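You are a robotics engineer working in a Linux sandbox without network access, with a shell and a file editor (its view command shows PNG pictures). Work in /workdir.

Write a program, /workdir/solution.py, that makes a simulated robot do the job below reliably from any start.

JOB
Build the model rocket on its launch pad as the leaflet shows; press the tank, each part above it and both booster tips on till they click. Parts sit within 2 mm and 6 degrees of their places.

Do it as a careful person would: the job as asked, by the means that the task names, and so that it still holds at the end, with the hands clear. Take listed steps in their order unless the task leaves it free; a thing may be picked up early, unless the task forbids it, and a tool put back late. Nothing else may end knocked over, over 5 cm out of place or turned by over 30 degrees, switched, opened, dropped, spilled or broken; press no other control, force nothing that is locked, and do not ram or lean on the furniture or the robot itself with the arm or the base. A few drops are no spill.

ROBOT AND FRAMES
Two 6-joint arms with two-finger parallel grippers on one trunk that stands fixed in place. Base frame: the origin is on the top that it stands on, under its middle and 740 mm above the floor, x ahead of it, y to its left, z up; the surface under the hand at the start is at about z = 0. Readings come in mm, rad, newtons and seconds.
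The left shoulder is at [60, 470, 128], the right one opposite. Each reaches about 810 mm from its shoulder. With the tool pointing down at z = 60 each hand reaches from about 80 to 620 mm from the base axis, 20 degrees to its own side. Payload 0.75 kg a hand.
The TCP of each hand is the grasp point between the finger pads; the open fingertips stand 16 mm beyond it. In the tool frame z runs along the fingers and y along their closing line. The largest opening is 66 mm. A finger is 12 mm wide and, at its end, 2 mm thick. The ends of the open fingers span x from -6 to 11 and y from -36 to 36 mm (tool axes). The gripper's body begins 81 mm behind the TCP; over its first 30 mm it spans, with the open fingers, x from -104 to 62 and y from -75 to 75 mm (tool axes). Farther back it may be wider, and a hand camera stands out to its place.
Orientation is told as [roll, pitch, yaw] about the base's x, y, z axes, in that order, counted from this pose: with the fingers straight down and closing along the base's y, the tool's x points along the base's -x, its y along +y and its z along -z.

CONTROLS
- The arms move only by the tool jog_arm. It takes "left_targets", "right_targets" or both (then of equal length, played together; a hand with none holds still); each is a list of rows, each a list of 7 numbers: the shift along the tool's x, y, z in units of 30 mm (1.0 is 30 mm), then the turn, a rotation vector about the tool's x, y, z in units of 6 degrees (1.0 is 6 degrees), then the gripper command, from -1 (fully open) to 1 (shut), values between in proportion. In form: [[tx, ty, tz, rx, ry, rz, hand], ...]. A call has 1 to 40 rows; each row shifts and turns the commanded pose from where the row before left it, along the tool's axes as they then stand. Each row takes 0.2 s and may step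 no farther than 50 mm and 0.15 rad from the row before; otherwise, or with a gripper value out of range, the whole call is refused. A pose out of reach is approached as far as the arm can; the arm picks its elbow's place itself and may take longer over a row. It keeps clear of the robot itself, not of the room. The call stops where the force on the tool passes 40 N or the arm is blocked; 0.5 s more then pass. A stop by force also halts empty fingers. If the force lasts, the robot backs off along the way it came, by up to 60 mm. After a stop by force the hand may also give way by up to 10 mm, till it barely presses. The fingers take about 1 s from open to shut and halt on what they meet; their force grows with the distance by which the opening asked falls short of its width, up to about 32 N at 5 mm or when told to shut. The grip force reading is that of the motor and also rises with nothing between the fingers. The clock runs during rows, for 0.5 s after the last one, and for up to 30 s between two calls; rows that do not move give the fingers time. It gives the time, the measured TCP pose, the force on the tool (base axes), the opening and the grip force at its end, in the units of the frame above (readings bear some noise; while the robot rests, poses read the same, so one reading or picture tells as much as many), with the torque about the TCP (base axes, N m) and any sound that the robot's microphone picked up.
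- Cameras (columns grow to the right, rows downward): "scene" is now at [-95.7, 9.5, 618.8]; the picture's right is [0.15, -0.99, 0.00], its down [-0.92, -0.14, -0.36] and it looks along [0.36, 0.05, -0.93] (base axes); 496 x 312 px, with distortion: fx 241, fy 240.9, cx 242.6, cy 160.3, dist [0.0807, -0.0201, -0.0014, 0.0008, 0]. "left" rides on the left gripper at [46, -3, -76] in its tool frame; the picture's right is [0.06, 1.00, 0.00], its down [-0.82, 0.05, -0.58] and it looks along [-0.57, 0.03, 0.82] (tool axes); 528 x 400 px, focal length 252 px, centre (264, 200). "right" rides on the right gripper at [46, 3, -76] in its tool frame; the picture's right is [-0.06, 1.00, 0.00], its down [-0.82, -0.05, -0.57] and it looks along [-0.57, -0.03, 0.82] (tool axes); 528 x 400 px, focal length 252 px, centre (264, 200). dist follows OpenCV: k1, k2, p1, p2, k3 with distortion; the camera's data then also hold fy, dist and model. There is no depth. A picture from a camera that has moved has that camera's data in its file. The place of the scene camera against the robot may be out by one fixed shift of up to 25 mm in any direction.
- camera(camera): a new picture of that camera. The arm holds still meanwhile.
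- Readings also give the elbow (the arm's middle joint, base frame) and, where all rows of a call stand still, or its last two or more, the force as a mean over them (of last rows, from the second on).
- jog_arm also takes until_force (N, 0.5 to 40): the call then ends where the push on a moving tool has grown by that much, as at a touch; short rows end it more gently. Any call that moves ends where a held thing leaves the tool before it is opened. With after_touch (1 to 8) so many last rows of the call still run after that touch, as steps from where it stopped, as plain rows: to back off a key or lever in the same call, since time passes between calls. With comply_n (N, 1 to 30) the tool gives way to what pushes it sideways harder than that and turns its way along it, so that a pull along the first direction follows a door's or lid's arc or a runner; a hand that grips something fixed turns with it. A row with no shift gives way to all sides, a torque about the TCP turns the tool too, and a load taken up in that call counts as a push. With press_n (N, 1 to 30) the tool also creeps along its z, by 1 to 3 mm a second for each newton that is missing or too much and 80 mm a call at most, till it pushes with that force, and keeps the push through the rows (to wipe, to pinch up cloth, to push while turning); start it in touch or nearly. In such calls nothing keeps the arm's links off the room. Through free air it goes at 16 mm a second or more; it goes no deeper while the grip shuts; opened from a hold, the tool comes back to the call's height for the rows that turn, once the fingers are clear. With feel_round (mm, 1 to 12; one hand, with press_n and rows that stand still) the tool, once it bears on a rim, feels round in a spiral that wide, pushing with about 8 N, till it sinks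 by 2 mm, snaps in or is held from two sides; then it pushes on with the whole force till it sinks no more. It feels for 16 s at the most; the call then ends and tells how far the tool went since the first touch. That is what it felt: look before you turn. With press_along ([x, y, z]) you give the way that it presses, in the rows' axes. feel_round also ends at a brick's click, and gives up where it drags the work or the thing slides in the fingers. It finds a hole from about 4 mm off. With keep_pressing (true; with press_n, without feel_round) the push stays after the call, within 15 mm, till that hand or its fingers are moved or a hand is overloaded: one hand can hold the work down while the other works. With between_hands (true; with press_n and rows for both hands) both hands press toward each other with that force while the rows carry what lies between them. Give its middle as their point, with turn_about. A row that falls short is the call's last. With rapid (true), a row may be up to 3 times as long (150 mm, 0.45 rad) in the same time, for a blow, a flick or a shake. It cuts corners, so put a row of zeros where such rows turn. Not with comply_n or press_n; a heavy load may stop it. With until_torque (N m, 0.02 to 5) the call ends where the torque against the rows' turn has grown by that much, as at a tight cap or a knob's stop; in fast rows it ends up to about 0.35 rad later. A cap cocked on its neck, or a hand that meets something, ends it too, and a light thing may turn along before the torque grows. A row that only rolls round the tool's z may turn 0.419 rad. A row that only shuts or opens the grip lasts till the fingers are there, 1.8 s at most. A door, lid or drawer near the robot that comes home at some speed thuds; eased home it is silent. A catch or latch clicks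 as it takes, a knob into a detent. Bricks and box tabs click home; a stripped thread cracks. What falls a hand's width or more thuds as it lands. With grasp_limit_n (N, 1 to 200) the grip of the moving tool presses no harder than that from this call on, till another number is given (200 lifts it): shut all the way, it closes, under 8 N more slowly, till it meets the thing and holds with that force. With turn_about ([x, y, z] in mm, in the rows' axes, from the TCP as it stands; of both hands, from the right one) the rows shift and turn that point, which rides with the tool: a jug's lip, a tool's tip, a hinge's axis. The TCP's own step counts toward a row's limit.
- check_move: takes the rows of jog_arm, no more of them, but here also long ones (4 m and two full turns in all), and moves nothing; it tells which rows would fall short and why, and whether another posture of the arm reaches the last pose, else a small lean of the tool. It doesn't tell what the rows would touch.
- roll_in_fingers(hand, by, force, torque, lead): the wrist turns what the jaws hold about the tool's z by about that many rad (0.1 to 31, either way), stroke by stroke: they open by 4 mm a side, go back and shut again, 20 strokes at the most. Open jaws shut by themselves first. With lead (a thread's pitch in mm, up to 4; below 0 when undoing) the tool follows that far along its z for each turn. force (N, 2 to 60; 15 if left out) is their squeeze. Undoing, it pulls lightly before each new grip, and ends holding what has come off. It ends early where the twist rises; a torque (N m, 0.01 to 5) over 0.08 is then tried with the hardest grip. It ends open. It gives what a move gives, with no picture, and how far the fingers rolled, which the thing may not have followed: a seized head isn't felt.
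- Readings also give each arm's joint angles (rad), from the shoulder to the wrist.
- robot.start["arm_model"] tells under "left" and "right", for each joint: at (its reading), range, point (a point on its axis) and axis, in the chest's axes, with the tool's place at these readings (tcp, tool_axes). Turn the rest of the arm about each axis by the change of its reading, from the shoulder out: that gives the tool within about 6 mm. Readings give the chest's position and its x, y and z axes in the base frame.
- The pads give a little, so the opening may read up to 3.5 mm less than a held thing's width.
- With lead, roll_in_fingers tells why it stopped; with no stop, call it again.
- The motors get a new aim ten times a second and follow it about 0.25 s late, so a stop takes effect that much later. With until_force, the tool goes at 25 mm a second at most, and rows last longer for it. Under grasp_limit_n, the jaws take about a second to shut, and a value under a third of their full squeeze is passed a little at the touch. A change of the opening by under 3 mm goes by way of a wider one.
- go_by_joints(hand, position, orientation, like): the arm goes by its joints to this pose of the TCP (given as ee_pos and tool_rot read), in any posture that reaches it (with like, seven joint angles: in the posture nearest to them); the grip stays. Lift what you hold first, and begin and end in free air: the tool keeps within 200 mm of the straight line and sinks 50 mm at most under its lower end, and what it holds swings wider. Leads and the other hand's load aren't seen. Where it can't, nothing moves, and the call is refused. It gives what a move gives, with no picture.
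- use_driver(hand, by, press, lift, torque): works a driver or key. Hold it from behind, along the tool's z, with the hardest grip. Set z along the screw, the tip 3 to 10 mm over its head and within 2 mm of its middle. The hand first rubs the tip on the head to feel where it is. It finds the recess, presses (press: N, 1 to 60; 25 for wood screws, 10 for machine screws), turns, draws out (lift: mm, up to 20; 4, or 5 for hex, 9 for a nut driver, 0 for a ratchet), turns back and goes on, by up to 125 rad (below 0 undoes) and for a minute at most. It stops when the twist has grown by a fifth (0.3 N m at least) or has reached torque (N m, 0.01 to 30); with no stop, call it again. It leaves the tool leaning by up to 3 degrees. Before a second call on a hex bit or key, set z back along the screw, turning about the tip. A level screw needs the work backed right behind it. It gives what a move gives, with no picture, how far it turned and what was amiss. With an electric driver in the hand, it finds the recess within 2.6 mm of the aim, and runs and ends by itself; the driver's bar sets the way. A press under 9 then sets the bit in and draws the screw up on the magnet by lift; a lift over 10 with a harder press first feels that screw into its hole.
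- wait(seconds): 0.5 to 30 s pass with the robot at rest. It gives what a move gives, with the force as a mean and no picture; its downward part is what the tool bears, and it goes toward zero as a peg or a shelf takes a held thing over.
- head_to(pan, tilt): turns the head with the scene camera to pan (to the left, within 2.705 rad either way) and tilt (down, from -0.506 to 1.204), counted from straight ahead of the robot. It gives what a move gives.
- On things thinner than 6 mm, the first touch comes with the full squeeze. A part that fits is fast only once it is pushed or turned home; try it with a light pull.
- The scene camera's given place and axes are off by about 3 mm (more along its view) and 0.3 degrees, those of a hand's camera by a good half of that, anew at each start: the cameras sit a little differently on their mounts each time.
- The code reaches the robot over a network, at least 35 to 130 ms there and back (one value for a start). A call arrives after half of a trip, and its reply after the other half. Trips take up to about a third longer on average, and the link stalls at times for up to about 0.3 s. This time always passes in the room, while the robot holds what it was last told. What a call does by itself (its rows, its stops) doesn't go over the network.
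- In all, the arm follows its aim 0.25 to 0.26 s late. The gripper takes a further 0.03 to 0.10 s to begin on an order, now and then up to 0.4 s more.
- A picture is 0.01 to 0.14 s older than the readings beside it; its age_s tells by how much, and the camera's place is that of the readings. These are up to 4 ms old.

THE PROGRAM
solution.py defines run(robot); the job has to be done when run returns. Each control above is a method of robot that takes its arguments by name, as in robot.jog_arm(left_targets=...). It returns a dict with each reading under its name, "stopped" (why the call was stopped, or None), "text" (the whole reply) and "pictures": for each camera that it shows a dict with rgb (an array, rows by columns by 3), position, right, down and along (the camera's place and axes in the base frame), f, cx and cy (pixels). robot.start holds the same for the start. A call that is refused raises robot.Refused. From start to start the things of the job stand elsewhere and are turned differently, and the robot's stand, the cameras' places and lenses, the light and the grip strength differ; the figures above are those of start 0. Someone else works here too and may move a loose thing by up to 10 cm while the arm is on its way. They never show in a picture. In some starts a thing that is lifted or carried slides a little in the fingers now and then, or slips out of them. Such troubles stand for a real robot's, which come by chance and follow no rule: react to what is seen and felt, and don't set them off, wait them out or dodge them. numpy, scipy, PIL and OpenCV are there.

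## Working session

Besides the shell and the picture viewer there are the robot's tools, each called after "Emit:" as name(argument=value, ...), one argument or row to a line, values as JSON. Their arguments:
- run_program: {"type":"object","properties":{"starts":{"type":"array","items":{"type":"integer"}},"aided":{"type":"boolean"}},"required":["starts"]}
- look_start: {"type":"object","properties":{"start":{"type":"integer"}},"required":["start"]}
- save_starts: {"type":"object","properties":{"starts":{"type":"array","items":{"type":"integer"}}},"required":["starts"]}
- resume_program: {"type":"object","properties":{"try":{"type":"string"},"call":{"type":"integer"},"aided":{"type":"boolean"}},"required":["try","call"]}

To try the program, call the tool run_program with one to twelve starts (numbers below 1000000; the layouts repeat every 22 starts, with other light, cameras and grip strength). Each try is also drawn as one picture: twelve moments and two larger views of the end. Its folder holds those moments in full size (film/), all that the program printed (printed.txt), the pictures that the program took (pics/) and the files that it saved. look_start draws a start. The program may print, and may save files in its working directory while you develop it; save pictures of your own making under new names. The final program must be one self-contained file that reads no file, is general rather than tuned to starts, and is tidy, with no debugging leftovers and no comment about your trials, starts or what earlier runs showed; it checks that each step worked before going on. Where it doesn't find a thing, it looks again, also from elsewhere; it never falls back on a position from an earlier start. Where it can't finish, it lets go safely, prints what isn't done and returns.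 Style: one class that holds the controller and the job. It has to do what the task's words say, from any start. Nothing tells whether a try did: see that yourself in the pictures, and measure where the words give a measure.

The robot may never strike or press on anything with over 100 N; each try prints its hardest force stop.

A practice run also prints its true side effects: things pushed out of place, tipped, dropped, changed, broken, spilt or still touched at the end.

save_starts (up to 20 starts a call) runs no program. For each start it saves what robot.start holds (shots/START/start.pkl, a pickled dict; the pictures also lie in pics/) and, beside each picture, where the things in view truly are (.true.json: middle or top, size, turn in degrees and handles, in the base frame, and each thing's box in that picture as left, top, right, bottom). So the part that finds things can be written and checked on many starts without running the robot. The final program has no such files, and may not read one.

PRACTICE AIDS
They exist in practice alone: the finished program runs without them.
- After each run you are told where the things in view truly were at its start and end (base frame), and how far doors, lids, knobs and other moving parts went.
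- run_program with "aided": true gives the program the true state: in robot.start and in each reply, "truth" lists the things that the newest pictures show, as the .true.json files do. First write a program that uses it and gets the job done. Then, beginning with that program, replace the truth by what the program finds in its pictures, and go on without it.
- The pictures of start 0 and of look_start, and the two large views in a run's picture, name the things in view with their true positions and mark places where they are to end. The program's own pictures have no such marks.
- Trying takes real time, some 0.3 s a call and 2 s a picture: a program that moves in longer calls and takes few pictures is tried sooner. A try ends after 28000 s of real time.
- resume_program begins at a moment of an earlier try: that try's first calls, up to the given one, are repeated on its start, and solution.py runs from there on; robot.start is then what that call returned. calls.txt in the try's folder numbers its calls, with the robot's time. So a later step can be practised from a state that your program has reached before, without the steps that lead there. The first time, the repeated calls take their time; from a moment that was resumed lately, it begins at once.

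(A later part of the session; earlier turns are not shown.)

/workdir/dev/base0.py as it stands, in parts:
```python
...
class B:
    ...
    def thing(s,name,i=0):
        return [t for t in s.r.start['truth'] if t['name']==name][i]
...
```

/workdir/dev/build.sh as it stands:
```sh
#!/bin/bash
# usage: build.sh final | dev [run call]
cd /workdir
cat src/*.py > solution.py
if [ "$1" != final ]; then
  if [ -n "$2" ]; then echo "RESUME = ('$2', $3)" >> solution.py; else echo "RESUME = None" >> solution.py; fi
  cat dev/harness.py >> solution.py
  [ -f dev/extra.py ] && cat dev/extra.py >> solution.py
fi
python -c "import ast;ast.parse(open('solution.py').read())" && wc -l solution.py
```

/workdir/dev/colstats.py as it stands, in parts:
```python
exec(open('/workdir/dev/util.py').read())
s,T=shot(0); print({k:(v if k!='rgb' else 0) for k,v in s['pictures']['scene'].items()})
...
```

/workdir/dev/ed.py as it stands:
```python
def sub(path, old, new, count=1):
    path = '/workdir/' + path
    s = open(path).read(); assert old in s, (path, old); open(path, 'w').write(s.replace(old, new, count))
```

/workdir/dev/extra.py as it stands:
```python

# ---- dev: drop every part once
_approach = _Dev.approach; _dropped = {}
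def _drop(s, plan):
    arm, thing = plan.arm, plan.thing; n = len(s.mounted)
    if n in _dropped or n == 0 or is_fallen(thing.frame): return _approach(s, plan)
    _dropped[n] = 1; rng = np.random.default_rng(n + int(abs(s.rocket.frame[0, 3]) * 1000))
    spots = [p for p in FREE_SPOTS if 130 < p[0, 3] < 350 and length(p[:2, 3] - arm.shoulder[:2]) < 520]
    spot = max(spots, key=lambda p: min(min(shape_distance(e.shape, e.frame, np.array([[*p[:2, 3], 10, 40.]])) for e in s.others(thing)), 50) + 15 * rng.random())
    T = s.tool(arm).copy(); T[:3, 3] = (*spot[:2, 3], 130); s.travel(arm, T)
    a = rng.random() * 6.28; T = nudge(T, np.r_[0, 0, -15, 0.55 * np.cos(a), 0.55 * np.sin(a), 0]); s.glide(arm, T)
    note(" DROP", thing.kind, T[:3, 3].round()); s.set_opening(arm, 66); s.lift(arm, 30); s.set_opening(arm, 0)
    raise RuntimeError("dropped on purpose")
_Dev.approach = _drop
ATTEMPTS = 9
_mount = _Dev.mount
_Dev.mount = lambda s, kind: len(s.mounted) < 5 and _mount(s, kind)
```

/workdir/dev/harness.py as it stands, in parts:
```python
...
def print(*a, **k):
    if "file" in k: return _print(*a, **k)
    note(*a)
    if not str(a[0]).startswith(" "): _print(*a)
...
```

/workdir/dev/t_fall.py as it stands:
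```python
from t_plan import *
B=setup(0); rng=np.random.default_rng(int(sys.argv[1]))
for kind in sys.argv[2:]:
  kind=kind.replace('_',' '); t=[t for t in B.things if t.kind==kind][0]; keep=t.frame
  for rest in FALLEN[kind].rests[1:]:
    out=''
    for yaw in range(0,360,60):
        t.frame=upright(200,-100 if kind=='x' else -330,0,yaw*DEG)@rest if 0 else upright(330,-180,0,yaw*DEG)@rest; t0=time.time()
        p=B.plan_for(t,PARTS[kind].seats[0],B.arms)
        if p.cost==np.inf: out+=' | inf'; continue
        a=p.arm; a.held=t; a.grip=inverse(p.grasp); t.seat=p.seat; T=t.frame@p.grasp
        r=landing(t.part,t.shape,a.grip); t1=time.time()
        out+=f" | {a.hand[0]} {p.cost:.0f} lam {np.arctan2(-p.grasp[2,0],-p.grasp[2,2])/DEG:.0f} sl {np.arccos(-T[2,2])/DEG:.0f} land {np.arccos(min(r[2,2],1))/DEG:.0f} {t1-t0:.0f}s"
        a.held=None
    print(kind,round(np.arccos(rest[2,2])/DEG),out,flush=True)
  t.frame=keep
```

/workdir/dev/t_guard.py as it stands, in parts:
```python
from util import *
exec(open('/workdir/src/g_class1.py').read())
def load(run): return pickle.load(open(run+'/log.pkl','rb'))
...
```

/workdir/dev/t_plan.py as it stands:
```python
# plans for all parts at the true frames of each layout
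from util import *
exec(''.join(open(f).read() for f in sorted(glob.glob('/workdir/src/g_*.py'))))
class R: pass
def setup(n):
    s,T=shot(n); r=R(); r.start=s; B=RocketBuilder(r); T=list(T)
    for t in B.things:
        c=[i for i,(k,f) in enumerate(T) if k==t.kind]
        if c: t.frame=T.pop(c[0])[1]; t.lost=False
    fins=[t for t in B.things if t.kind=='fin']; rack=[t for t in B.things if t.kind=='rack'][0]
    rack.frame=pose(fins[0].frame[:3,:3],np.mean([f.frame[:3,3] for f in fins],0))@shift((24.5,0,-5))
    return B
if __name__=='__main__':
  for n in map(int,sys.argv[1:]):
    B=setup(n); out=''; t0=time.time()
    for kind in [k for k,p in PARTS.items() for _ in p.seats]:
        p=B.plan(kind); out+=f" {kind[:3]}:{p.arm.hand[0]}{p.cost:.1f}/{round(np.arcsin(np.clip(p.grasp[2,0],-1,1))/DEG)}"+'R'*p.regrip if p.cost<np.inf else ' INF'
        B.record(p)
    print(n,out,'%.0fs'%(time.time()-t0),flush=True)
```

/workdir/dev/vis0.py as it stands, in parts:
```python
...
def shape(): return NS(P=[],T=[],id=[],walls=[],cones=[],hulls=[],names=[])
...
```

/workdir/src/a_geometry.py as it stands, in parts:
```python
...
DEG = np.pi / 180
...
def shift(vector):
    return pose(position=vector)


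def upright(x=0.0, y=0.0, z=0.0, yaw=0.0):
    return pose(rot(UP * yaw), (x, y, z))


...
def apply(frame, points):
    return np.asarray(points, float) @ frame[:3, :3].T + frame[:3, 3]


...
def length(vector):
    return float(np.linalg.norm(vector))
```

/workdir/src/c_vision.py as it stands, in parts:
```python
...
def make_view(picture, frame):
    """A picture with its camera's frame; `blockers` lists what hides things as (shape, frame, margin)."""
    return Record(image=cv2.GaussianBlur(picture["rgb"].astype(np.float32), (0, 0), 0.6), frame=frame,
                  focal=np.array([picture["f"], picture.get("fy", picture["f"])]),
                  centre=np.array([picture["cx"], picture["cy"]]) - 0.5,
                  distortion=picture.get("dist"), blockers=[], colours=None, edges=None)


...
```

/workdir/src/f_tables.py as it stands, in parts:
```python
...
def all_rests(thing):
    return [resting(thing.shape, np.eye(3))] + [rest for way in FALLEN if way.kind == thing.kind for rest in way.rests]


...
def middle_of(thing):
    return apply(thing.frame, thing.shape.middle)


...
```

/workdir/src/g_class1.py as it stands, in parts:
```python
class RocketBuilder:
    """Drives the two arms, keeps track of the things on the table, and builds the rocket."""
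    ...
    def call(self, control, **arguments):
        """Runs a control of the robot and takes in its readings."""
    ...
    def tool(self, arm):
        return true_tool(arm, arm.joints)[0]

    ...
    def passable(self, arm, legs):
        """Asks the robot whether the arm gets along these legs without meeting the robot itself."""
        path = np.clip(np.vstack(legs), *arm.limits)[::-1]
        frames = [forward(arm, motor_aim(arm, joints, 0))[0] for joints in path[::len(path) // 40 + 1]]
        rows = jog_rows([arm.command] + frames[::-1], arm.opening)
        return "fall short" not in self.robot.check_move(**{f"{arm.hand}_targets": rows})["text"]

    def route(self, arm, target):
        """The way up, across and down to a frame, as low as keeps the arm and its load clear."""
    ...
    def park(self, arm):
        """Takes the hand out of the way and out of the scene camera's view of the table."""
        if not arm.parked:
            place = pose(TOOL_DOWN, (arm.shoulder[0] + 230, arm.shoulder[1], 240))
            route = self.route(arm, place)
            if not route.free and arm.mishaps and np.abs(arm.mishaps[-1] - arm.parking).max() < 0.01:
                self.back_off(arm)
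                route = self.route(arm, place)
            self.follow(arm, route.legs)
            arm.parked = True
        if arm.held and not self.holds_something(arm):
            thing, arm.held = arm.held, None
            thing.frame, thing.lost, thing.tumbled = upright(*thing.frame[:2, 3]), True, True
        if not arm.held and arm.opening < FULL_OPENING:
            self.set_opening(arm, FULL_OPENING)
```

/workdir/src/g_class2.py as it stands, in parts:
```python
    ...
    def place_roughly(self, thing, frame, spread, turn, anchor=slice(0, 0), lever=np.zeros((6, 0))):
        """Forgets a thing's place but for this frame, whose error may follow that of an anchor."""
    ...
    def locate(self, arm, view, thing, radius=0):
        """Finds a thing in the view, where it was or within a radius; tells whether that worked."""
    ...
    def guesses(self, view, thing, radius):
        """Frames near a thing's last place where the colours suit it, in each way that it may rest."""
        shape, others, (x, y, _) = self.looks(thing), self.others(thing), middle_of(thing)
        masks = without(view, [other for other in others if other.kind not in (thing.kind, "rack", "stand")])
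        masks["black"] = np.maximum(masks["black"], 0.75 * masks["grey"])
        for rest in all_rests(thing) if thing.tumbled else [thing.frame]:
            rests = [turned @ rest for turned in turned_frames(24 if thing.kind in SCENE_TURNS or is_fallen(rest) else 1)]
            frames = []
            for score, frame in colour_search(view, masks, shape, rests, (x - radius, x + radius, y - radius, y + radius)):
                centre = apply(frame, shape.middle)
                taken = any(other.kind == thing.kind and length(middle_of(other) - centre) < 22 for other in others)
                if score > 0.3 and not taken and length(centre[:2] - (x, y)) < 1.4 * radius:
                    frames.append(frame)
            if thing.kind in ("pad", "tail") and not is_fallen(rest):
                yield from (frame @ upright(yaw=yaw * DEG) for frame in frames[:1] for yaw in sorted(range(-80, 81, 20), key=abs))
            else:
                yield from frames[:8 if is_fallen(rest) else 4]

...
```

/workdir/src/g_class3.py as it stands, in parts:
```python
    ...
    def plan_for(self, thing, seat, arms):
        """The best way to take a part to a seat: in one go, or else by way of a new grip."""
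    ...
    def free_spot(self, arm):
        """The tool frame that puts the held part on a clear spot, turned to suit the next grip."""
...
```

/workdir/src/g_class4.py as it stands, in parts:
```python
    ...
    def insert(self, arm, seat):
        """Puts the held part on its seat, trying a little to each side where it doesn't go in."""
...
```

```bash
cd /workdir; cat > /tmp/e3.py <<'EOF'
import sys; sys.path.insert(0,'/workdir/dev')
from ed import sub
sub('src/g_class1.py', "if not route.free and arm.mishaps and np.abs(arm.mishaps[-1] - arm.parking).max() < 0.01:", "if not route.free and not self.passable(arm, route.legs[:1]):")
sub('dev/t_fall.py', "FALLEN[kind].rests[1:]", "all_rests(t)[1:]")
sub('dev/t_fall.py', "        a.held=None\n", "        if '-s' in opts:\n            t1=time.time(); t.frame=shift((0,0,100))@t.frame; F=B.free_spot(a)@a.grip; t.frame=F; a.held=None; q=B.plan_for(t,p.seat,B.arms); out+=f' spot {F[:2,3].round()} {time.time()-t1:.0f}s next {q.cost:.1f}'\n        a.held=None\n")
sub('dev/t_fall.py', "for kind in sys.argv[2:]:", "opts=[a for a in sys.argv if a[0]=='-']\nfor kind in [a for a in sys.argv[2:] if a[0]!='-']:")
EOF
python /tmp/e3.py; cd dev; time python t_fall.py 0 fin -s | tr '|' '\n'; cat util.py | head -30
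```

```text
fin 90  
 r 11 lam 45 sl 45 land 0 0s spot [246. -21.] 6s next 0.2 
 r 11 lam 45 sl 45 land 0 0s spot [246. -21.] 6s next 0.2 
 r 17 lam -60 sl 30 land 90 0s spot [201. 125.] 14s next 11.0 
 r 11 lam -40 sl 50 land 0 0s spot [312.  57.] 8s next 0.4 
 r 16 lam 60 sl 30 land 90 0s spot [ 148. -171.] 15s next 10.9 
 r 13 lam -40 sl 50 land 0 0s spot [312.  57.] 8s next 0.4
fin 90  
 r 11 lam -40 sl 50 land 0 0s spot [228.  67.] 6s next 0.2 
 r 16 lam 60 sl 30 land 90 0s spot [ 207. -208.] 15s next 10.3 
 r 14 lam -40 sl 50 land 0 0s spot [228.  67.] 6s next 0.2 
 r 11 lam 45 sl 45 land 0 0s spot [172. 108.] 6s next 0.2 
 r 11 lam 45 sl 45 land 0 0s spot [172. 108.] 6s next 0.2 
 r 17 lam -60 sl 30 land 90 0s spot [207. 123.] 15s next 10.8
fin 90  
 r 11 lam 40 sl 50 land 0 0s spot [140. 160.] 4s next 0.2 
 r 15 lam -35 sl 55 land 0 0s spot [222.  63.] 5s next 0.2 
 r 11 lam 40 sl 50 land 0 0s spot [140. 160.] 4s next 0.2 
 r 11 lam 55 sl 35 land 0 0s spot [172. 108.] 4s next 0.2 
 r 12 lam -50 sl 40 land 0 0s spot [222.  63.] 6s next 0.2 
 r 10 lam 40 sl 50 land 0 0s spot [140. 160.] 4s next 0.2
fin 137  
 r 22 lam 110 sl 27 land 90 0s spot [ 133. -161.] 12s next 10.0 
 r 22 lam 120 sl 17 land 90 0s spot [ 140. -162.] 12s next 10.0 
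 r 17 lam 90 sl 47 land 35 0s spot [254.  45.] 5s next 0.8 
 r 18 lam 90 sl 47 land 35 0s spot [254.  45.] 5s next 0.8 
 r 20 lam -80 sl 57 land 25 0s spot [219.  73.] 6s next 0.7 
 r 16 lam -70 sl 67 land 15 0s spot [217.  74.] 6s next 0.6
import sys,pickle,json,glob,time
exec(''.join(open(f).read() for f in sorted(glob.glob('/workdir/src/[a-f]_*.py'))))
np.set_printoptions(suppress=True,linewidth=200,precision=2)
KIND={'launch pad':'pad','tail section':'tail','fin':'fin','fuel tank':'tank','booster':'booster','booster tip':'tip','stage adapter':'adapter','upper stage':'upper stage','nose cone':'nose','fin rack':'rack','booster stand':'stand','leaflet':'leaflet'}
def true_frame(t):
    T=upright(*t['centre'][:2],t['foot_top_z'][0],t['yaw']*DEG); k=KIND[t['name']]
    return T@shift((-25,0,0)) if k=='fin' else T@upright(yaw=90*DEG)@shift((-96.5,0,0)) if k=='leaflet' else T@upright(yaw=90*DEG) if k=='rack' else T
def shot(n):
    s=pickle.load(open(f'/workdir/shots/{n}/start.pkl','rb')); out={}
    for f in sorted(glob.glob(f'/workdir/shots/{n}/pics/*.true.json')):
        for t in json.load(open(f))['things']: out[(t['name'],tuple(t['centre']))]=t
    return s,[(KIND[t['name']],true_frame(t)) for t in out.values()]
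def draw(v,items,z=4,pad=15,box=None,flip=True):
    U=[project(v,apply(T,visible_edges(v,s,T)[0])) for s,T in items]; A=np.vstack(U)
    if box is None: box=(*np.maximum(A.min(0)-pad,0).astype(int),*(A.max(0)+pad).astype(int)) if len(A) else (0,0,528,400)
    im=cv2.resize(v.image[box[1]:box[3],box[0]:box[2],::-1].clip(0,255).astype(np.uint8),None,fx=z,fy=z,interpolation=cv2.INTER_CUBIC)
    for k,us in enumerate(U):
        for u in us: cv2.circle(im,tuple(np.round(((u-box[:2]+.5)*z-.5)*8).astype(int)),7,[(255,0,255),(255,255,0),(0,255,255)][k%3],-1,cv2.LINE_AA,3)
    return np.ascontiguousarray(im[::-1,::-1]) if flip else im
def tile(ims,out,cols=4,size=450,labels=None):
    t=[]; H=max(int(size*i.shape[0]/max(i.shape[:2]))+1 for i in ims)
    for k,im in enumerate(ims):
        f=size/max(im.shape[:2]); im=cv2.resize(im,None,fx=f,fy=f,interpolation=cv2.INTER_AREA)[:H,:size]
        b=np.zeros((H,size,3),np.uint8); b[:im.shape[0],:im.shape[1]]=im
        if labels: cv2.putText(b,str(labels[k]),(3,16),0,0.5,(0,0,0),3,cv2.LINE_AA); cv2.putText(b,str(labels[k]),(3,16),0,0.5,(0,255,255),1,cv2.LINE_AA)
        t.append(b)
    while len(t)%cols: t.append(0*t[0])
    cv2.imwrite(out,np.vstack([np.hstack(t[j:j+cols]) for j in range(0,len(t),cols)]))
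real	3m8.193s
user	3m7.682s
sys	0m0.339s
```

```bash
cd /workdir/dev; cat > t_replay.py <<'EOF'
# t_replay.py RUN call... : repeats the locate of those calls with the present code, the thing taken as tumbled
from t_plan import *
import types, __main__
run=sys.argv[1]; log=pickle.load(open(f'/workdir/runs/{run}/log.pkl','rb'))
states=sorted(int(f.split('_')[-1][:-4]) for f in glob.glob(f'/workdir/runs/{run}/state_*.pkl'))
for n in map(int,sys.argv[2:]):
    B=RocketBuilder.__new__(RocketBuilder); B.__dict__.update(pickle.load(open(f'/workdir/runs/{run}/state_{max(s for s in states if s<n)}.pkl','rb'))); B.readings={}
    for e in log:
        if e[0]=='call' and e[1]<=n: B.readings.update(e[4])
    rec=[e[3] for e in log if e[0]=='fit' and e[1]==n][0]; arm=[a for a in B.arms if a.hand==rec['hand']][0]; arm.joints=rec['joints']; arm.errors=rec['errors']
    pic=dict(B.readings['pictures'][arm.hand]); pic['rgb']=cv2.imdecode(pic['rgb'],1)
    t=min((t for t in B.things if t.kind==rec['kind']),key=lambda t:length(t.frame[:2,3]-rec['frame'][:2,3])+500*(t.holder is not None))
    B.place_roughly(t,upright(*apply(rec['frame'],t.shape.middle)[:2])@shift(-t.shape.middle*(1,1,0)),10,0.5); t.tumbled=True; t0=time.time()
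    sc=[]; bf=best_fit
    def best_fit(v,s,e,c):
        f=bf(v,s,e,c); sc.append(f"{np.arccos(e[2,2])/DEG:.0f}{'f'*int(abs(e[2,1])>.7)}:{f.score:.2f}"); return f
    ok=B.locate(arm,make_view(pic,B.tool(arm)@arm.camera),t,130); best_fit=bf
    print(n,ok,middle_of(t).round(),'up',t.frame[2,:3].round(2),'%.0fs'%(time.time()-t0),*sc)
EOF
python t_replay.py 019_start7 100 106 110 113 414 418 428 432; grep -n "locate . fin" ../runs/019_start12/trace.txt | sed -n 18,40p | cut -c1-200
```

```text
100 True [ 51. 139.  27.] up [0. 0. 1.] 1s
106 True [180. 136.  26.] up [1.   0.   0.02] 3s
110 True [180. 138.  25.] up [1. 0. 0.] 2s
113 True [179. 138.  23.] up [1.   0.   0.02] 2s
414 True [303. 199.  10.] up [-0.71  0.01 -0.7 ] 4s
418 True [303. 198.  12.] up [-0.69  0.01 -0.73] 4s
428 True [301. 197.  10.] up [-0.66 -0.01 -0.75] 5s
432 True [301. 199.  14.] up [-0.65 -0.01 -0.76] 5s
125:[237 t391]   locate r fin True [169.7 -29.4  49.8] tilt 0 az -0 yaw -41 moved 1.0 inn [-0.7  0.3  1.   0.5  0.3 -0.4] 0.89/55/1.00 best 0.89 0.1s
130:[243 t402]   locate l fin True [139.7 126.3  31.9] tilt 0 az -0 yaw -0 moved 0.7 inn [ 0.7 -0.5  0.1 -0.1  0.1  0.2] 0.83/21/1.00 best 0.83 0.1s
131:[247 t406]   locate l fin True [139.2 126.7  31.9] tilt 0 az -0 yaw -0 moved 0.6 inn [-0.2  1.2 -0.7  0.4 -0.7 -0.1] 0.86/149/1.00 best 0.86 0.3s
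134:[250 t409]   locate l fin True [139.2 126.7  31.9] tilt 0 az -0 yaw -0 moved 0.1 inn [-0.1 -0.1 -0.1  0.2  0.2  0. ] 0.83/132/0.92 best 0.83 0.2s
140:[271 t443]   locate r fin False [228.4  47.7  27. ] tilt 0 az 0 yaw 165 moved 0.0 inn None 50 49 55 53 46 46 42 46 36 47 41 42 50 38 49 32 35 43 44 34  2.9s
141:[274 t449]   locate r fin True [230.4  52.6  26.9] tilt 0 az 0 yaw 159 moved 2.5 inn [ 3.   0.6 -1.9 -0.6 -0.6 -6.4] 56 55 52 46 42 50 55 38 40 55 43 49 54 53 47 46 43 38 41 38 best 0.56 3.4s
142:[278 t457]   locate r fin True [232.9  53.8  27. ] tilt 0 az 0 yaw 159 moved 3.0 inn [ 4.2 -0.4  0.2 -0.2  0.7  1.2] 0.68/107/0.88 0.67/110/0.92 0.58/98/0.69 0.66/93/0.91 0.59/100/0.69 best 0.68 1
145:[281 t461]   locate r fin True [233.3  53.7  26.8] tilt 0 az 0 yaw 160 moved 0.4 inn [-2.7  1.2 -4.3 -0.7 -0.6  0.9] 0.61/92/0.89 0.65/100/0.94 0.54/86/0.66 0.53/86/0.63 0.68/103/0.94 best 0.68 1.
177:[323 t508]   locate r fin False [107.7  25.8  49.8] tilt 0 az -0 yaw 139 moved 0.0 inn None 0.56/41/0.34  0.1s
178:[326 t511]   locate r fin True [100.3  19.4  49.8] tilt 0 az -0 yaw 141 moved 8.8 inn [ 0.   0.   0.9  0.8 -0.6  0. ] 0.68/59/1.00 best 0.68 0.2s
183:[332 t526]   locate r fin True [100.2  19.3  49.8] tilt 0 az -0 yaw 140 moved 0.7 inn [-0.9 -0.5  0.1  0.1 -0.2 -1.9] 0.83/61/1.00 best 0.83 0.2s
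184:[336 t530]   locate r fin True [100.2  19.7  49.8] tilt 0 az -0 yaw 140 moved 0.4 inn [ 0.3  1.3  0.8 -0.  -0.1  0.4] 0.68/53/1.00 best 0.68 0.2s
187:[339 t533]   locate r fin True [100.1  19.7  49.8] tilt 0 az -0 yaw 140 moved 0.1 inn [-0.1 -0.9 -0.2 -0.  -0.1  0.5] 0.69/40/1.00 best 0.69 0.2s
197:[367 t574]   locate r fin True [ 135.1 -161.4   27. ] tilt 0 az -0 yaw 79 moved 29.0 inn [0.  0.  0.2 0.3 0.1 0. ] 0.54/90/0.77 0.68/114/0.95 0.66/110/0.97 0.59/103/0.69 0.66/112/0.97 best 0.68 1.
198:[371 t579]   locate r fin True [ 135.3 -161.7   27.1] tilt 0 az -0 yaw 79 moved 0.5 inn [ 1.4 -0.6  0.9  0.3 -1.1  0.9] 0.77/120/0.88 best 0.77 0.3s
201:[374 t582]   locate r fin True [ 135.4 -161.8   27.1] tilt 0 az -0 yaw 79 moved 0.3 inn [ 0.2 -1.  -1.  -0.1  0.3  0.2] 0.65/106/0.87 best 0.65 0.2s
218:[398 t611]   locate r fin False [108.5  24.5  49.7] tilt 0 az 0 yaw 139 moved 0.0 inn None 0.24/18/1.00  0.1s
219:[401 t614]   locate r fin False [108.5  24.5  49.7] tilt 0 az 0 yaw 139 moved 0.0 inn None 0.34/22/1.00 0.50/86/0.79 0.41/62/0.55 0.49/82/0.21 0.43/72/0.28  1.5s
220:[404 t618]   locate r fin True [37.7 78.4 26.9] tilt 0 az 0 yaw 122 moved 93.8 inn [-0.   0.   1.  -2.6  3.4  0. ] 50 47 62 43 53 53 40 43 53 51 48 46 53 47 59 47 54 best 0.62 3.9s
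225:[410 t635]   locate r fin True [36.2 78.6 26.7] tilt 0 az 0 yaw 121 moved 1.6 inn [-2.  -0.5 -2.5 -0.1 -0.1 -1. ] 71 61 56 51 57 51 44 42 45 39 39 best 0.71 3.5s
226:[416 t644]   locate r fin True [42.  61.4 27. ] tilt 0 az 0 yaw 122 moved 18.0 inn [ 0.   0.   0.2 -0.7  0.5  0. ] 52 60 45 41 53 49 39 50 44 38 35 40 41 45 42 41 43 48 46 43 best 0.60 3.8s
230:[423 t665]   locate l fin True [41.2 62.8 26.9] tilt 0 az 0 yaw 122 moved 1.6 inn [-4.   4.  -1.1  0.5 -0.5 -1.7] 63 37 42 48 58 51 48 46 40 52 47 56 52 43 54 50 46 45 50 52 47 best 0.63 5.2s
231:[427 t676]   locate l fin True [45.7 60.2 26.9] tilt 0 az -0 yaw -59 moved 45.5 inn [ 0.   0.  -0.8  0.7 -0.2  0. ] 0.52/66/0.53 0.64/58/0.71 0.53/55/0.43 0.63/60/0.85 0.53/37/1.00 best 0.64 2.0s
```

```bash
cd /workdir/dev; grep "^\[100 \|^\[9[0-9] " ../runs/019_start7/trace.txt | cut -c1-250; python t_replay.py 019_start12 271 274 278 367 371 404 410 423
```

```text
[91 t133] Setback: dropped on purpose.
[97 t141]    TRUTH fin [186.0, 138.0, 25.0] tilt 90 yaw -44.0
[97 t141]  seek fin lost [224. 107.  27.] -> [184. 134.  27.] yaw 135
[97 t141] plan fin left cost 7.2 at [201. 116.   0.] lean -30  2.7s
[100 t152]   locate l fin True [179.8 136.4  26.9] tilt 0 az 0 yaw 137 moved 4.5 inn [-3.2  2.8 -1.1 -0.5 -0.2  2.5] 0.70/102/1.00 0.65/113/0.77 0.66/105/0.66 0.52/77/0.92 best 0.70 1.8s
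[100 t152] Setback: the fin stands otherwise than was planned for.
271 True [231.  55.  22.] up [ 1.   -0.03 -0.01] 7s
274 True [229.  57.  24.] up [ 1.   -0.02 -0.01] 6s
278 True [231.  55.  25.] up [1. 0. 0.] 2s
367 True [ 136. -159.   23.] up [ 1.   -0.    0.01] 4s
371 True [ 136. -159.   23.] up [ 1.   -0.    0.01] 2s
404 True [123. 200.  25.] up [ 1.    0.02 -0.05] 3s
410 True [39. 74.  9.] up [-0.67  0.01 -0.74] 4s
423 True [39. 67. 11.] up [-0.71 -0.   -0.71] 5s
```

```bash
cd /workdir/dev; sed -i 's/bf=best_fit$/import t_plan; bf=t_plan.best_fit/; s/^    def best_fit(v,s,e,c):/    def spy(v,s,e,c):/; s/^    ok=B.locate(arm,make_view(pic,B.tool(arm)@arm.camera),t,130); best_fit=bf/    t_plan.best_fit=spy; ok=B.locate(arm,make_view(pic,B.tool(arm)@arm.camera),t,130); t_plan.best_fit=bf/; s/:{f.score:.2f}")/:{f.score:.2f}@{apply(f.frame,s.middle)[:2].round()}")/' t_replay.py; python t_replay.py 019_start12 404 410; python show.py 019_start12 404 -raw
```

```text
404 True [123. 200.  25.] up [ 1.    0.02 -0.05] 3s 0:0.55@[36. 80.] 0:0.44@[44. 68.] 0:0.57@[48. 59.] 0:0.55@[36. 80.] 90f:0.00@[135. 222.] 90f:0.54@[130. 240.] 90f:0.64@[120. 205.] 90f:0.00@[130. 215.] 90f:0.27@[115. 205.] 90f:0.00@[135. 214.] 90f:0.37@[115. 209.] 90f:0.69@[125. 203.] 90f:0.23@[121. 206.] 90f:0.32@[118. 202.] 90f:0.70@[122. 207.] 90f:0.77@[118. 202.] 90f:0.44@[117. 208.] 90f:0.85@[119. 204.] 90f:0.00@[135. 218.] 90f:0.00@[134. 213.] 90:0.61@[36. 72.] 90:0.54@[32. 79.] 90:0.64@[43. 63.] 90:0.82@[121. 200.]
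410 True [39. 74.  9.] up [-0.67  0.01 -0.74] 4s 0:0.60@[37. 77.] 0:0.54@[59. 45.] 0:0.56@[58. 45.] 0:0.59@[45. 67.] 90f:0.51@[29. 59.] 90f:0.45@[41. 78.] 90f:0.47@[39. 81.] 90f:0.50@[20. 73.] 90f:0.36@[32. 66.] 90f:0.41@[21. 70.] 90:0.55@[39. 72.] 90:0.55@[49. 59.] 90:0.55@[47. 63.] 90:0.43@[47. 67.] 90:0.54@[41. 75.] 90:0.51@[60. 55.] 90:0.53@[46. 59.] 90:0.53@[46. 46.] 137:0.46@[41. 73.] 137:0.83@[39. 74.]
```

View /workdir/pics/show.png

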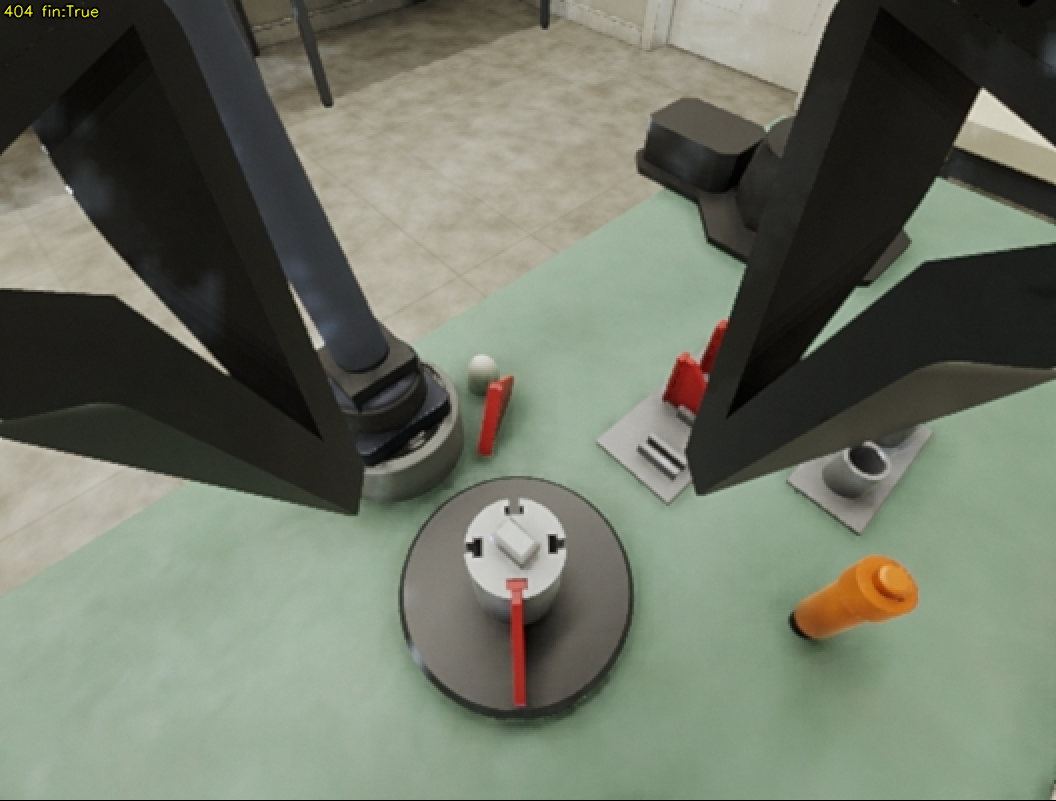

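```bash
cd /workdir; cat > /tmp/e4.py <<'EOF'
import sys; sys.path.insert(0,'/workdir/dev')
from ed import sub
sub('src/g_class2.py', '''[other for other in others if other.kind not in (thing.kind, "rack", "stand")])''', '''[other for other in others
                               if other.kind not in (thing.kind, "rack", "stand") or other.holder and thing.tumbled])''')
EOF
python /tmp/e4.py; cd dev; python t_replay.py 019_start12 404 | cut -c1-100; mv extra.py /tmp/extra_fins.py; ./build.sh dev; cd /workdir/dev; python fake.py 3 | tail -3; sed -i 's/ATTEMPTS = 9/ATTEMPTS = 10/' /tmp/extra_fins.py; cp /tmp/extra_fins.py extra.py; cp extra.py extra_fins.py; ./build.sh dev
```

```text
404 True [35. 72.  8.] up [-0.71 -0.08 -0.7 ] 6s 0:0.55@[36. 80.] 0:0.44@[44. 68.] 0:0.57@[48. 59.] 
1859 solution.py
The rocket is built.
1876 solution.py
```

Emit:
run_program(
  starts=[7,12,16],
  aided=true,
)

```text
start 7: the program ran to its end; ended at 787 s after 401 calls; force stops 1, the hardest at 45 N; side effects: none; picture: runs/020_start7/film.png
truly, at the start (base frame, mm): launch pad middle [149.0, -10.0, 18.0], turned -86.0 degrees; tail section middle [23.0, -315.0, 36.0], turned -163.0 degrees; fin middle [58.0, 284.0, 32.0], turned -2.0 degrees; fin middle [56.0, 238.0, 32.0], turned -2.0 degrees; fin middle [55.0, 192.0, 32.0], turned -2.0 degrees; fin middle [53.0, 146.0, 32.0], turned -2.0 degrees; booster middle [231.0, 341.0, 48.0], turned -152.0 degrees; booster middle [219.0, 245.0, 53.0], turned 126.0 degrees; fuel tank middle [194.0, -278.0, 34.0], turned 107.0 degrees; booster tip middle [67.0, -139.0, 15.0], turned -162.0 degrees; booster tip middle [279.0, -135.0, 15.0], turned -100.0 degrees; stage adapter middle [154.0, 118.0, 16.0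], turned -70.0 degrees; upper stage middle [309.0, 25.0, 25.0], turned 0.0 degrees; nose cone middle [262.0, -382.0, 24.0], turned 46.0 degrees; booster stand middle [236.0, 242.0, 18.0], turned -84.0 degrees; fin rack middle [55.0, 215.0, 8.0], turned -92.0 degrees
truly, at the end (base frame, mm): launch pad middle [149.0, -10.0, 18.0], turned -86.0 degrees; tail section middle [148.0, -10.0, 52.0], turned 92.0 degrees; fin middle [179.0, -39.0, 49.0], turned -43.0 degrees; fin middle [56.0, 242.0, 32.0], turned -2.0 degrees; fin middle [158.0, 150.0, 19.0], turned -119.0 degrees; fin middle [120.0, -41.0, 49.0], turned -133.0 degrees; booster middle [231.0, 341.0, 48.0], turned -152.0 degrees; booster middle [219.0, 245.0, 53.0], turned 124.0 degrees; fuel tank middle [194.0, -278.0, 34.0], turned 107.0 degrees; booster tip middle [67.0, -139.0, 15.0], turned -162.0 degrees; booster tip middle [279.0, -135.0, 15.0], turned -100.0 degrees; stage adapter middle [156.0, 108.0, 16.0], turned -69.0 degrees; upper stage middle [309.0, 25.0, 25.0], turned 0.0 degrees; nose cone middle [262.0, -382.0, 24.0], turned 46.0 degrees; booster stand middle [236.0, 242.0, 18.0], turned -84.0 degrees; fin rack middle [54.0, 219.0, 8.0], turned -92.0 degrees
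Setback: dropped on purpose.
Setback: the fin stands otherwise than was planned for.
Setback: the fin needs another grip to reach its seat.
Setback: dropped on purpose.
Setback: the fin stands otherwise than was planned for.
Setback: the fin needs another grip to reach its seat.
Setback: dropped on purpose.
Setback: the fin stands otherwise than was planned for.
Setback: the fin is not where it was.
Setback: the fin is not where it was.
Setback: the fin stands otherwise than was planned for.
Setback: the left arm stopped short.
Setback: the fin stands otherwise than was planned for.
Setback: the fin is not where it was.
Setback: the fin stands otherwise than was planned for.
Setback: the fin is not where it was.
Not done: fin, fin, tank, booster, booster, tip, tip, adapter, upper stage, nose.

start 12: the program ran to its end; ended at 1011 s after 594 calls; force stops 0; side effects: none; picture: runs/020_start12/film.png
truly, at the start (base frame, mm): launch pad middle [137.0, -2.0, 18.0], turned -176.0 degrees; tail section middle [114.0, -226.0, 36.0], turned 93.0 degrees; fin middle [138.0, 264.0, 32.0], turned 0.0 degrees; fin middle [138.0, 218.0, 32.0], turned 0.0 degrees; fin middle [138.0, 172.0, 32.0], turned 0.0 degrees; fin middle [138.0, 126.0, 32.0], turned 0.0 degrees; booster middle [275.0, 108.0, 48.0], turned -161.0 degrees; booster middle [445.0, 283.0, 48.0], turned -107.0 degrees; fuel tank middle [54.0, -319.0, 34.0], turned -175.0 degrees; booster tip middle [204.0, 341.0, 15.0], turned -38.0 degrees; booster tip middle [2.0, 84.0, 15.0], turned -136.0 degrees; stage adapter middle [288.0, -51.0, 16.0], turned -130.0 degrees; upper stage middle [262.0, -156.0, 25.0], turned -28.0 degrees; nose cone middle [295.0, -321.0, 24.0], turned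 105.0 degrees; leaflet middle [494.0, 8.0, 133.0], turned -86.0 degrees; fin rack middle [137.0, 195.0, 8.0], turned -90.0 degrees
truly, at the end (base frame, mm): launch pad middle [137.0, -2.0, 18.0], turned -176.0 degrees; tail section middle [137.0, -2.0, 52.0], turned 4.0 degrees; fin middle [165.0, 30.0, 49.0], turned 50.0 degrees; fin middle [109.0, -34.0, 49.0], turned -131.0 degrees; fin middle [169.0, -30.0, 49.0], turned -41.0 degrees; fin middle [105.0, 25.0, 49.0], turned 138.0 degrees; booster middle [275.0, 108.0, 48.0], turned -161.0 degrees; booster middle [445.0, 283.0, 48.0], turned -107.0 degrees; fuel tank middle [54.0, -319.0, 34.0], turned -175.0 degrees; booster tip middle [204.0, 341.0, 15.0], turned -38.0 degrees; booster tip middle [2.0, 84.0, 15.0], turned -136.0 degrees; stage adapter middle [288.0, -51.0, 16.0], turned -130.0 degrees; upper stage middle [262.0, -156.0, 25.0], turned -28.0 degrees; nose cone middle [295.0, -321.0, 24.0], turned 105.0 degrees; booster stand middle [244.0, 245.0, 18.0], turned -90.0 degrees; fin rack middle [135.0, 211.0, 8.0], turned -91.0 degrees
Setback: the tail is not where it was.
Setback: dropped on purpose.
Setback: the fin stands otherwise than was planned for.
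Setback: the fin needs another grip to reach its seat.
Setback: the fin needs another grip to reach its seat.
Setback: dropped on purpose.
Setback: the fin stands otherwise than was planned for.
Setback: the fin needs another grip to reach its seat.
Setback: dropped on purpose.
Setback: the fin stands otherwise than was planned for.
Setback: the fin needs another grip to reach its seat.
Setback: the fin needs another grip to reach its seat.
Setback: dropped on purpose.
Setback: the fin stands otherwise than was planned for.
Setback: the fin needs another grip to reach its seat.
Setback: the fin needs another grip to reach its seat.
Not done: tank, booster, booster, tip, tip, adapter, upper stage, nose.

start 16: the program ran to its end; ended at 910 s after 565 calls; force stops 1, the hardest at 40 N; side effects: none; picture: runs/020_start16/film.png
truly, at the start (base frame, mm): launch pad middle [174.0, -15.0, 18.0], turned -87.0 degrees; tail section middle [209.0, -300.0, 36.0], turned 12.0 degrees; fin middle [100.0, 249.0, 32.0], turned -12.0 degrees; fin middle [90.0, 204.0, 32.0], turned -12.0 degrees; fin middle [81.0, 159.0, 32.0], turned -12.0 degrees; fin middle [72.0, 114.0, 32.0], turned -12.0 degrees; booster middle [185.0, 324.0, 48.0], turned -176.0 degrees; booster middle [114.0, 356.0, 48.0], turned 37.0 degrees; fuel tank middle [228.0, -399.0, 34.0], turned -14.0 degrees; booster tip middle [86.0, -224.0, 15.0], turned 26.0 degrees; booster tip middle [404.0, 259.0, 15.0], turned 120.0 degrees; stage adapter middle [1.0, -96.0, 16.0], turned -81.0 degrees; upper stage middle [357.0, -318.0, 25.0], turned -121.0 degrees; nose cone middle [217.0, -200.0, 24.0], turned 17.0 degrees; leaflet middle [449.0, -17.0, 133.0], turned -74.0 degrees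; booster stand middle [244.0, 245.0, 18.0], turned -90.0 degrees
truly, at the end (base frame, mm): launch pad middle [174.0, -16.0, 18.0], turned -87.0 degrees; tail section middle [174.0, -15.0, 52.0], turned 93.0 degrees; fin middle [144.0, 13.0, 49.0], turned 138.0 degrees; fin middle [205.0, -44.0, 49.0], turned -42.0 degrees; fin middle [203.0, 16.0, 49.0], turned 48.0 degrees; fin middle [146.0, -47.0, 49.0], turned -132.0 degrees; booster middle [185.0, 324.0, 48.0], turned -176.0 degrees; booster middle [114.0, 356.0, 48.0], turned 37.0 degrees; fuel tank middle [228.0, -399.0, 34.0], turned -14.0 degrees; booster tip middle [86.0, -224.0, 15.0], turned 26.0 degrees; booster tip middle [404.0, 259.0, 15.0], turned 120.0 degrees; stage adapter middle [1.0, -96.0, 16.0], turned -81.0 degrees; upper stage middle [357.0, -318.0, 25.0], turned -121.0 degrees; nose cone middle [217.0, -200.0, 24.0], turned 17.0 degrees; booster stand middle [244.0, 245.0, 18.0], turned -90.0 degrees; fin rack middle [86.0, 188.0, 8.0], turned -101.0 degrees
Setback: dropped on purpose.
Setback: the fin stands otherwise than was planned for.
Setback: the fin needs another grip to reach its seat.
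Setback: the fin needs another grip to reach its seat.
Setback: dropped on purpose.
Setback: the fin stands otherwise than was planned for.
Setback: the fin needs another grip to reach its seat.
Setback: the fin needs another grip to reach its seat.
Setback: the left arm stopped short.
Setback: dropped on purpose.
Setback: the fin stands otherwise than was planned for.
Setback: the left arm stopped short.
Not done: tank, booster, booster, tip, tip, adapter, upper stage, nose.
```

```bash
cd /workdir; echo == 16; grep -n "landing\|Setback\|DROP\|TRUTH\|plan fin\|inspect\|slide\|\] ! \|====" runs/020_start16/trace.txt | cut -d: -f2- | cut -c1-190 | tail -48; echo == 7; grep -n "landing\|Setback\|DROP\|TRUTH\|plan fin\|inspect\|slide\|\] ! " runs/020_start7/trace.txt | cut -d: -f2- | cut -c1-190 | tail -38
```

```text
== 16
[138 t251] plan fin left cost 10.9 at [180. 171.   5.] lean 50 regrip 1.5s
[159 t288]  landing tilt 0 lean 50
[170 t309] Setback: the fin needs another grip to reach its seat.
[177 t319] plan fin right cost 0.6 at [ 262. -146.    0.] lean -10  1.4s
[207 t362]  slide fin True 1.4
[212 t367]  inspect fin [-0.   0.7  1.3  0.7 -0.1 -0.5]
[212 t367] ==== step 2 fin cpu 106
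[215 t373] plan fin left cost 0.6 at [ 76. 251.   5.] lean -10  0.7s
[231 t395]  DROP fin [240. 135. 115.]
[235 t401] Setback: dropped on purpose.
[239 t407]    TRUTH fin [277.0, 58.0, 4.0] tilt 90 yaw 78.0
[239 t407] plan fin left cost 1.8 at [268.  33.   0.] lean -10  1.2s
[246 t418] Setback: the fin stands otherwise than was planned for.
[253 t433]    TRUTH fin [277.0, 58.0, 4.0] tilt 90 yaw 78.0
[253 t433] plan fin left cost 18.2 at [250.  37.   3.] lean -80 regrip 1.4s
[262 t448] plan fin left cost 18.2 at [249.  37.   4.] lean -80 regrip 1.2s
[280 t485]  landing tilt 90 lean -79
[290 t512] Setback: the fin needs another grip to reach its seat.
[293 t519]    TRUTH fin [187.0, 138.0, 4.0] tilt 90 yaw 119.0
[293 t519] plan fin left cost 11.0 at [179. 101.   4.] lean 45 regrip 0.7s
[319 t558]  landing tilt 0 lean 48
[332 t580] Setback: the fin needs another grip to reach its seat.
[339 t589] plan fin right cost 0.6 at [ 118. -190.    0.] lean -10  0.7s
[373 t631]  slide fin True 1.4
[378 t636]  inspect fin [-0.3 -0.4  0.5 -0.6 -0.  -0.8]
[378 t636] ==== step 3 fin cpu 182
[381 t644] plan fin left cost 0.6 at [ 60. 161.   5.] lean -10  0.2s
[404 t670] ! jog_arm stopped in row 23 (left hand): the force on the tool passed its limit at 40 N (the readings are from after the stop); the commanded pose is now the measured one ['stoppe
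[405 t671] Setback: the left arm stopped short.
[410 t676]    TRUTH fin [287.0, 478.0, 228.0] tilt 11 yaw -1.0
[432 t703]  slide fin True -0.6
[437 t708]  inspect fin [-0.1 -0.1  0.8 -0.4  0.   0.6]
[437 t708] ==== step 4 fin cpu 190
[442 t716] plan fin left cost 1.5 at [ 51. 117.   5.] lean -10  0.1s
[465 t743]  DROP fin [340. 225. 115.]
[469 t749] Setback: dropped on purpose.
[475 t756]    TRUTH fin [429.0, 340.0, 10.0] tilt 137 yaw -130.0
[475 t756] plan fin left cost 1.5 at [414. 326.   0.] lean -10  0.1s
[478 t760] Setback: the fin stands otherwise than was planned for.
[481 t770]    TRUTH fin [429.0, 340.0, 10.0] tilt 137 yaw -130.0
[481 t770] plan fin left cost 16.6 at [433. 339.  47.] lean -70 regrip 0.2s
[486 t784] plan fin left cost 16.6 at [430. 339.  48.] lean -70 regrip 0.2s
[500 t810]  landing tilt 15 lean -68
[511 t830] ! jog_arm None ["left hand out of reach, approached as far as the arm can: row 1 (row 1: the arm would meet the robot's body; short by 14.0 mm and 0.0 rad)"]
[512 t831] Setback: the left arm stopped short.
[516 t841] plan fin left cost 0.9 at [156.  89.  13.] lean 0  0.1s
[556 t896]  slide fin True 0.5
[561 t901]  inspect fin [ 0.2  0.2 -0.   0.6 -1.   0.1]
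== 7
[256 t388]  slide fin True 2.4
[261 t393]  inspect fin [ 0.   0.3 -0.   0.3 -0.3  0.2]
[264 t400] plan fin left cost 0.6 at [ 28. 191.   5.] lean -10  0.4s
[280 t421]  DROP fin [240.  90. 115.]
[284 t426] Setback: dropped on purpose.
[290 t435]    TRUTH fin [158.0, 150.0, 19.0] tilt 90 yaw -119.0
[290 t435] plan fin left cost 1.7 at [169. 133.   0.] lean -10  0.4s
[293 t445] Setback: the fin stands otherwise than was planned for.
[296 t461]    TRUTH fin [158.0, 150.0, 19.0] tilt 90 yaw -119.0
[296 t461] plan fin left cost 83.3 at [193. 157.   3.] lean 55 regrip 0.9s
[301 t478] plan fin left cost 82.9 at [191. 154.   3.] lean 55 regrip 1.0s
[308 t502] Setback: the fin is not where it was.
[311 t515]    TRUTH fin [158.0, 150.0, 19.0] tilt 90 yaw -119.0
[311 t515] plan fin right cost 13.4 at [189. 162.   1.] lean -45 regrip 0.4s
[318 t530] Setback: the fin is not where it was.
[321 t539]    TRUTH fin [158.0, 150.0, 19.0] tilt 90 yaw -119.0
[321 t539] plan fin left cost 13.7 at [189. 162.   0.] lean -45 regrip 0.6s
[324 t545] Setback: the fin stands otherwise than was planned for.
[327 t556]    TRUTH fin [158.0, 150.0, 19.0] tilt 90 yaw -119.0
[327 t556] plan fin left cost 77.5 at [189. 151.   5.] lean -45 regrip 1.0s
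[332 t572] plan fin left cost 72.3 at [191. 153.   5.] lean 90 regrip 0.7s
[342 t600] ! jog_arm stopped in row 3 (left hand): the force on the tool passed its limit at 45 N (the readings are from after the stop); the commanded pose is now the measured one ['stopped
[343 t601] Setback: the left arm stopped short.
[346 t610]    TRUTH fin [158.0, 150.0, 19.0] tilt 90 yaw -119.0
[346 t610] plan fin left cost 76.9 at [191. 153.   3.] lean 80 regrip 0.8s
[351 t626] plan fin left cost 69.3 at [191. 153.   2.] lean 80 regrip 0.8s
[354 t635] Setback: the fin stands otherwise than was planned for.
[357 t650]    TRUTH fin [158.0, 150.0, 19.0] tilt 90 yaw -119.0
[357 t650] plan fin left cost 74.7 at [191. 154.   3.] lean -90 regrip 0.7s
[362 t666] plan fin left cost 73.9 at [191. 154.   3.] lean 90 regrip 0.8s
[369 t686] Setback: the fin is not where it was.
[372 t701]    TRUTH fin [158.0, 150.0, 19.0] tilt 90 yaw -119.0
[372 t701] plan fin left cost 12.5 at [190. 151.   2.] lean -50 regrip 0.5s
[375 t706] Setback: the fin stands otherwise than was planned for.
[378 t717]    TRUTH fin [158.0, 150.0, 19.0] tilt 90 yaw -119.0
[378 t717] plan fin left cost 80.7 at [191. 155.   5.] lean 45 regrip 0.9s
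[383 t734] plan fin left cost 85.6 at [191. 156.   4.] lean -35 regrip 0.9s
[399 t776] Setback: the fin is not where it was.
```

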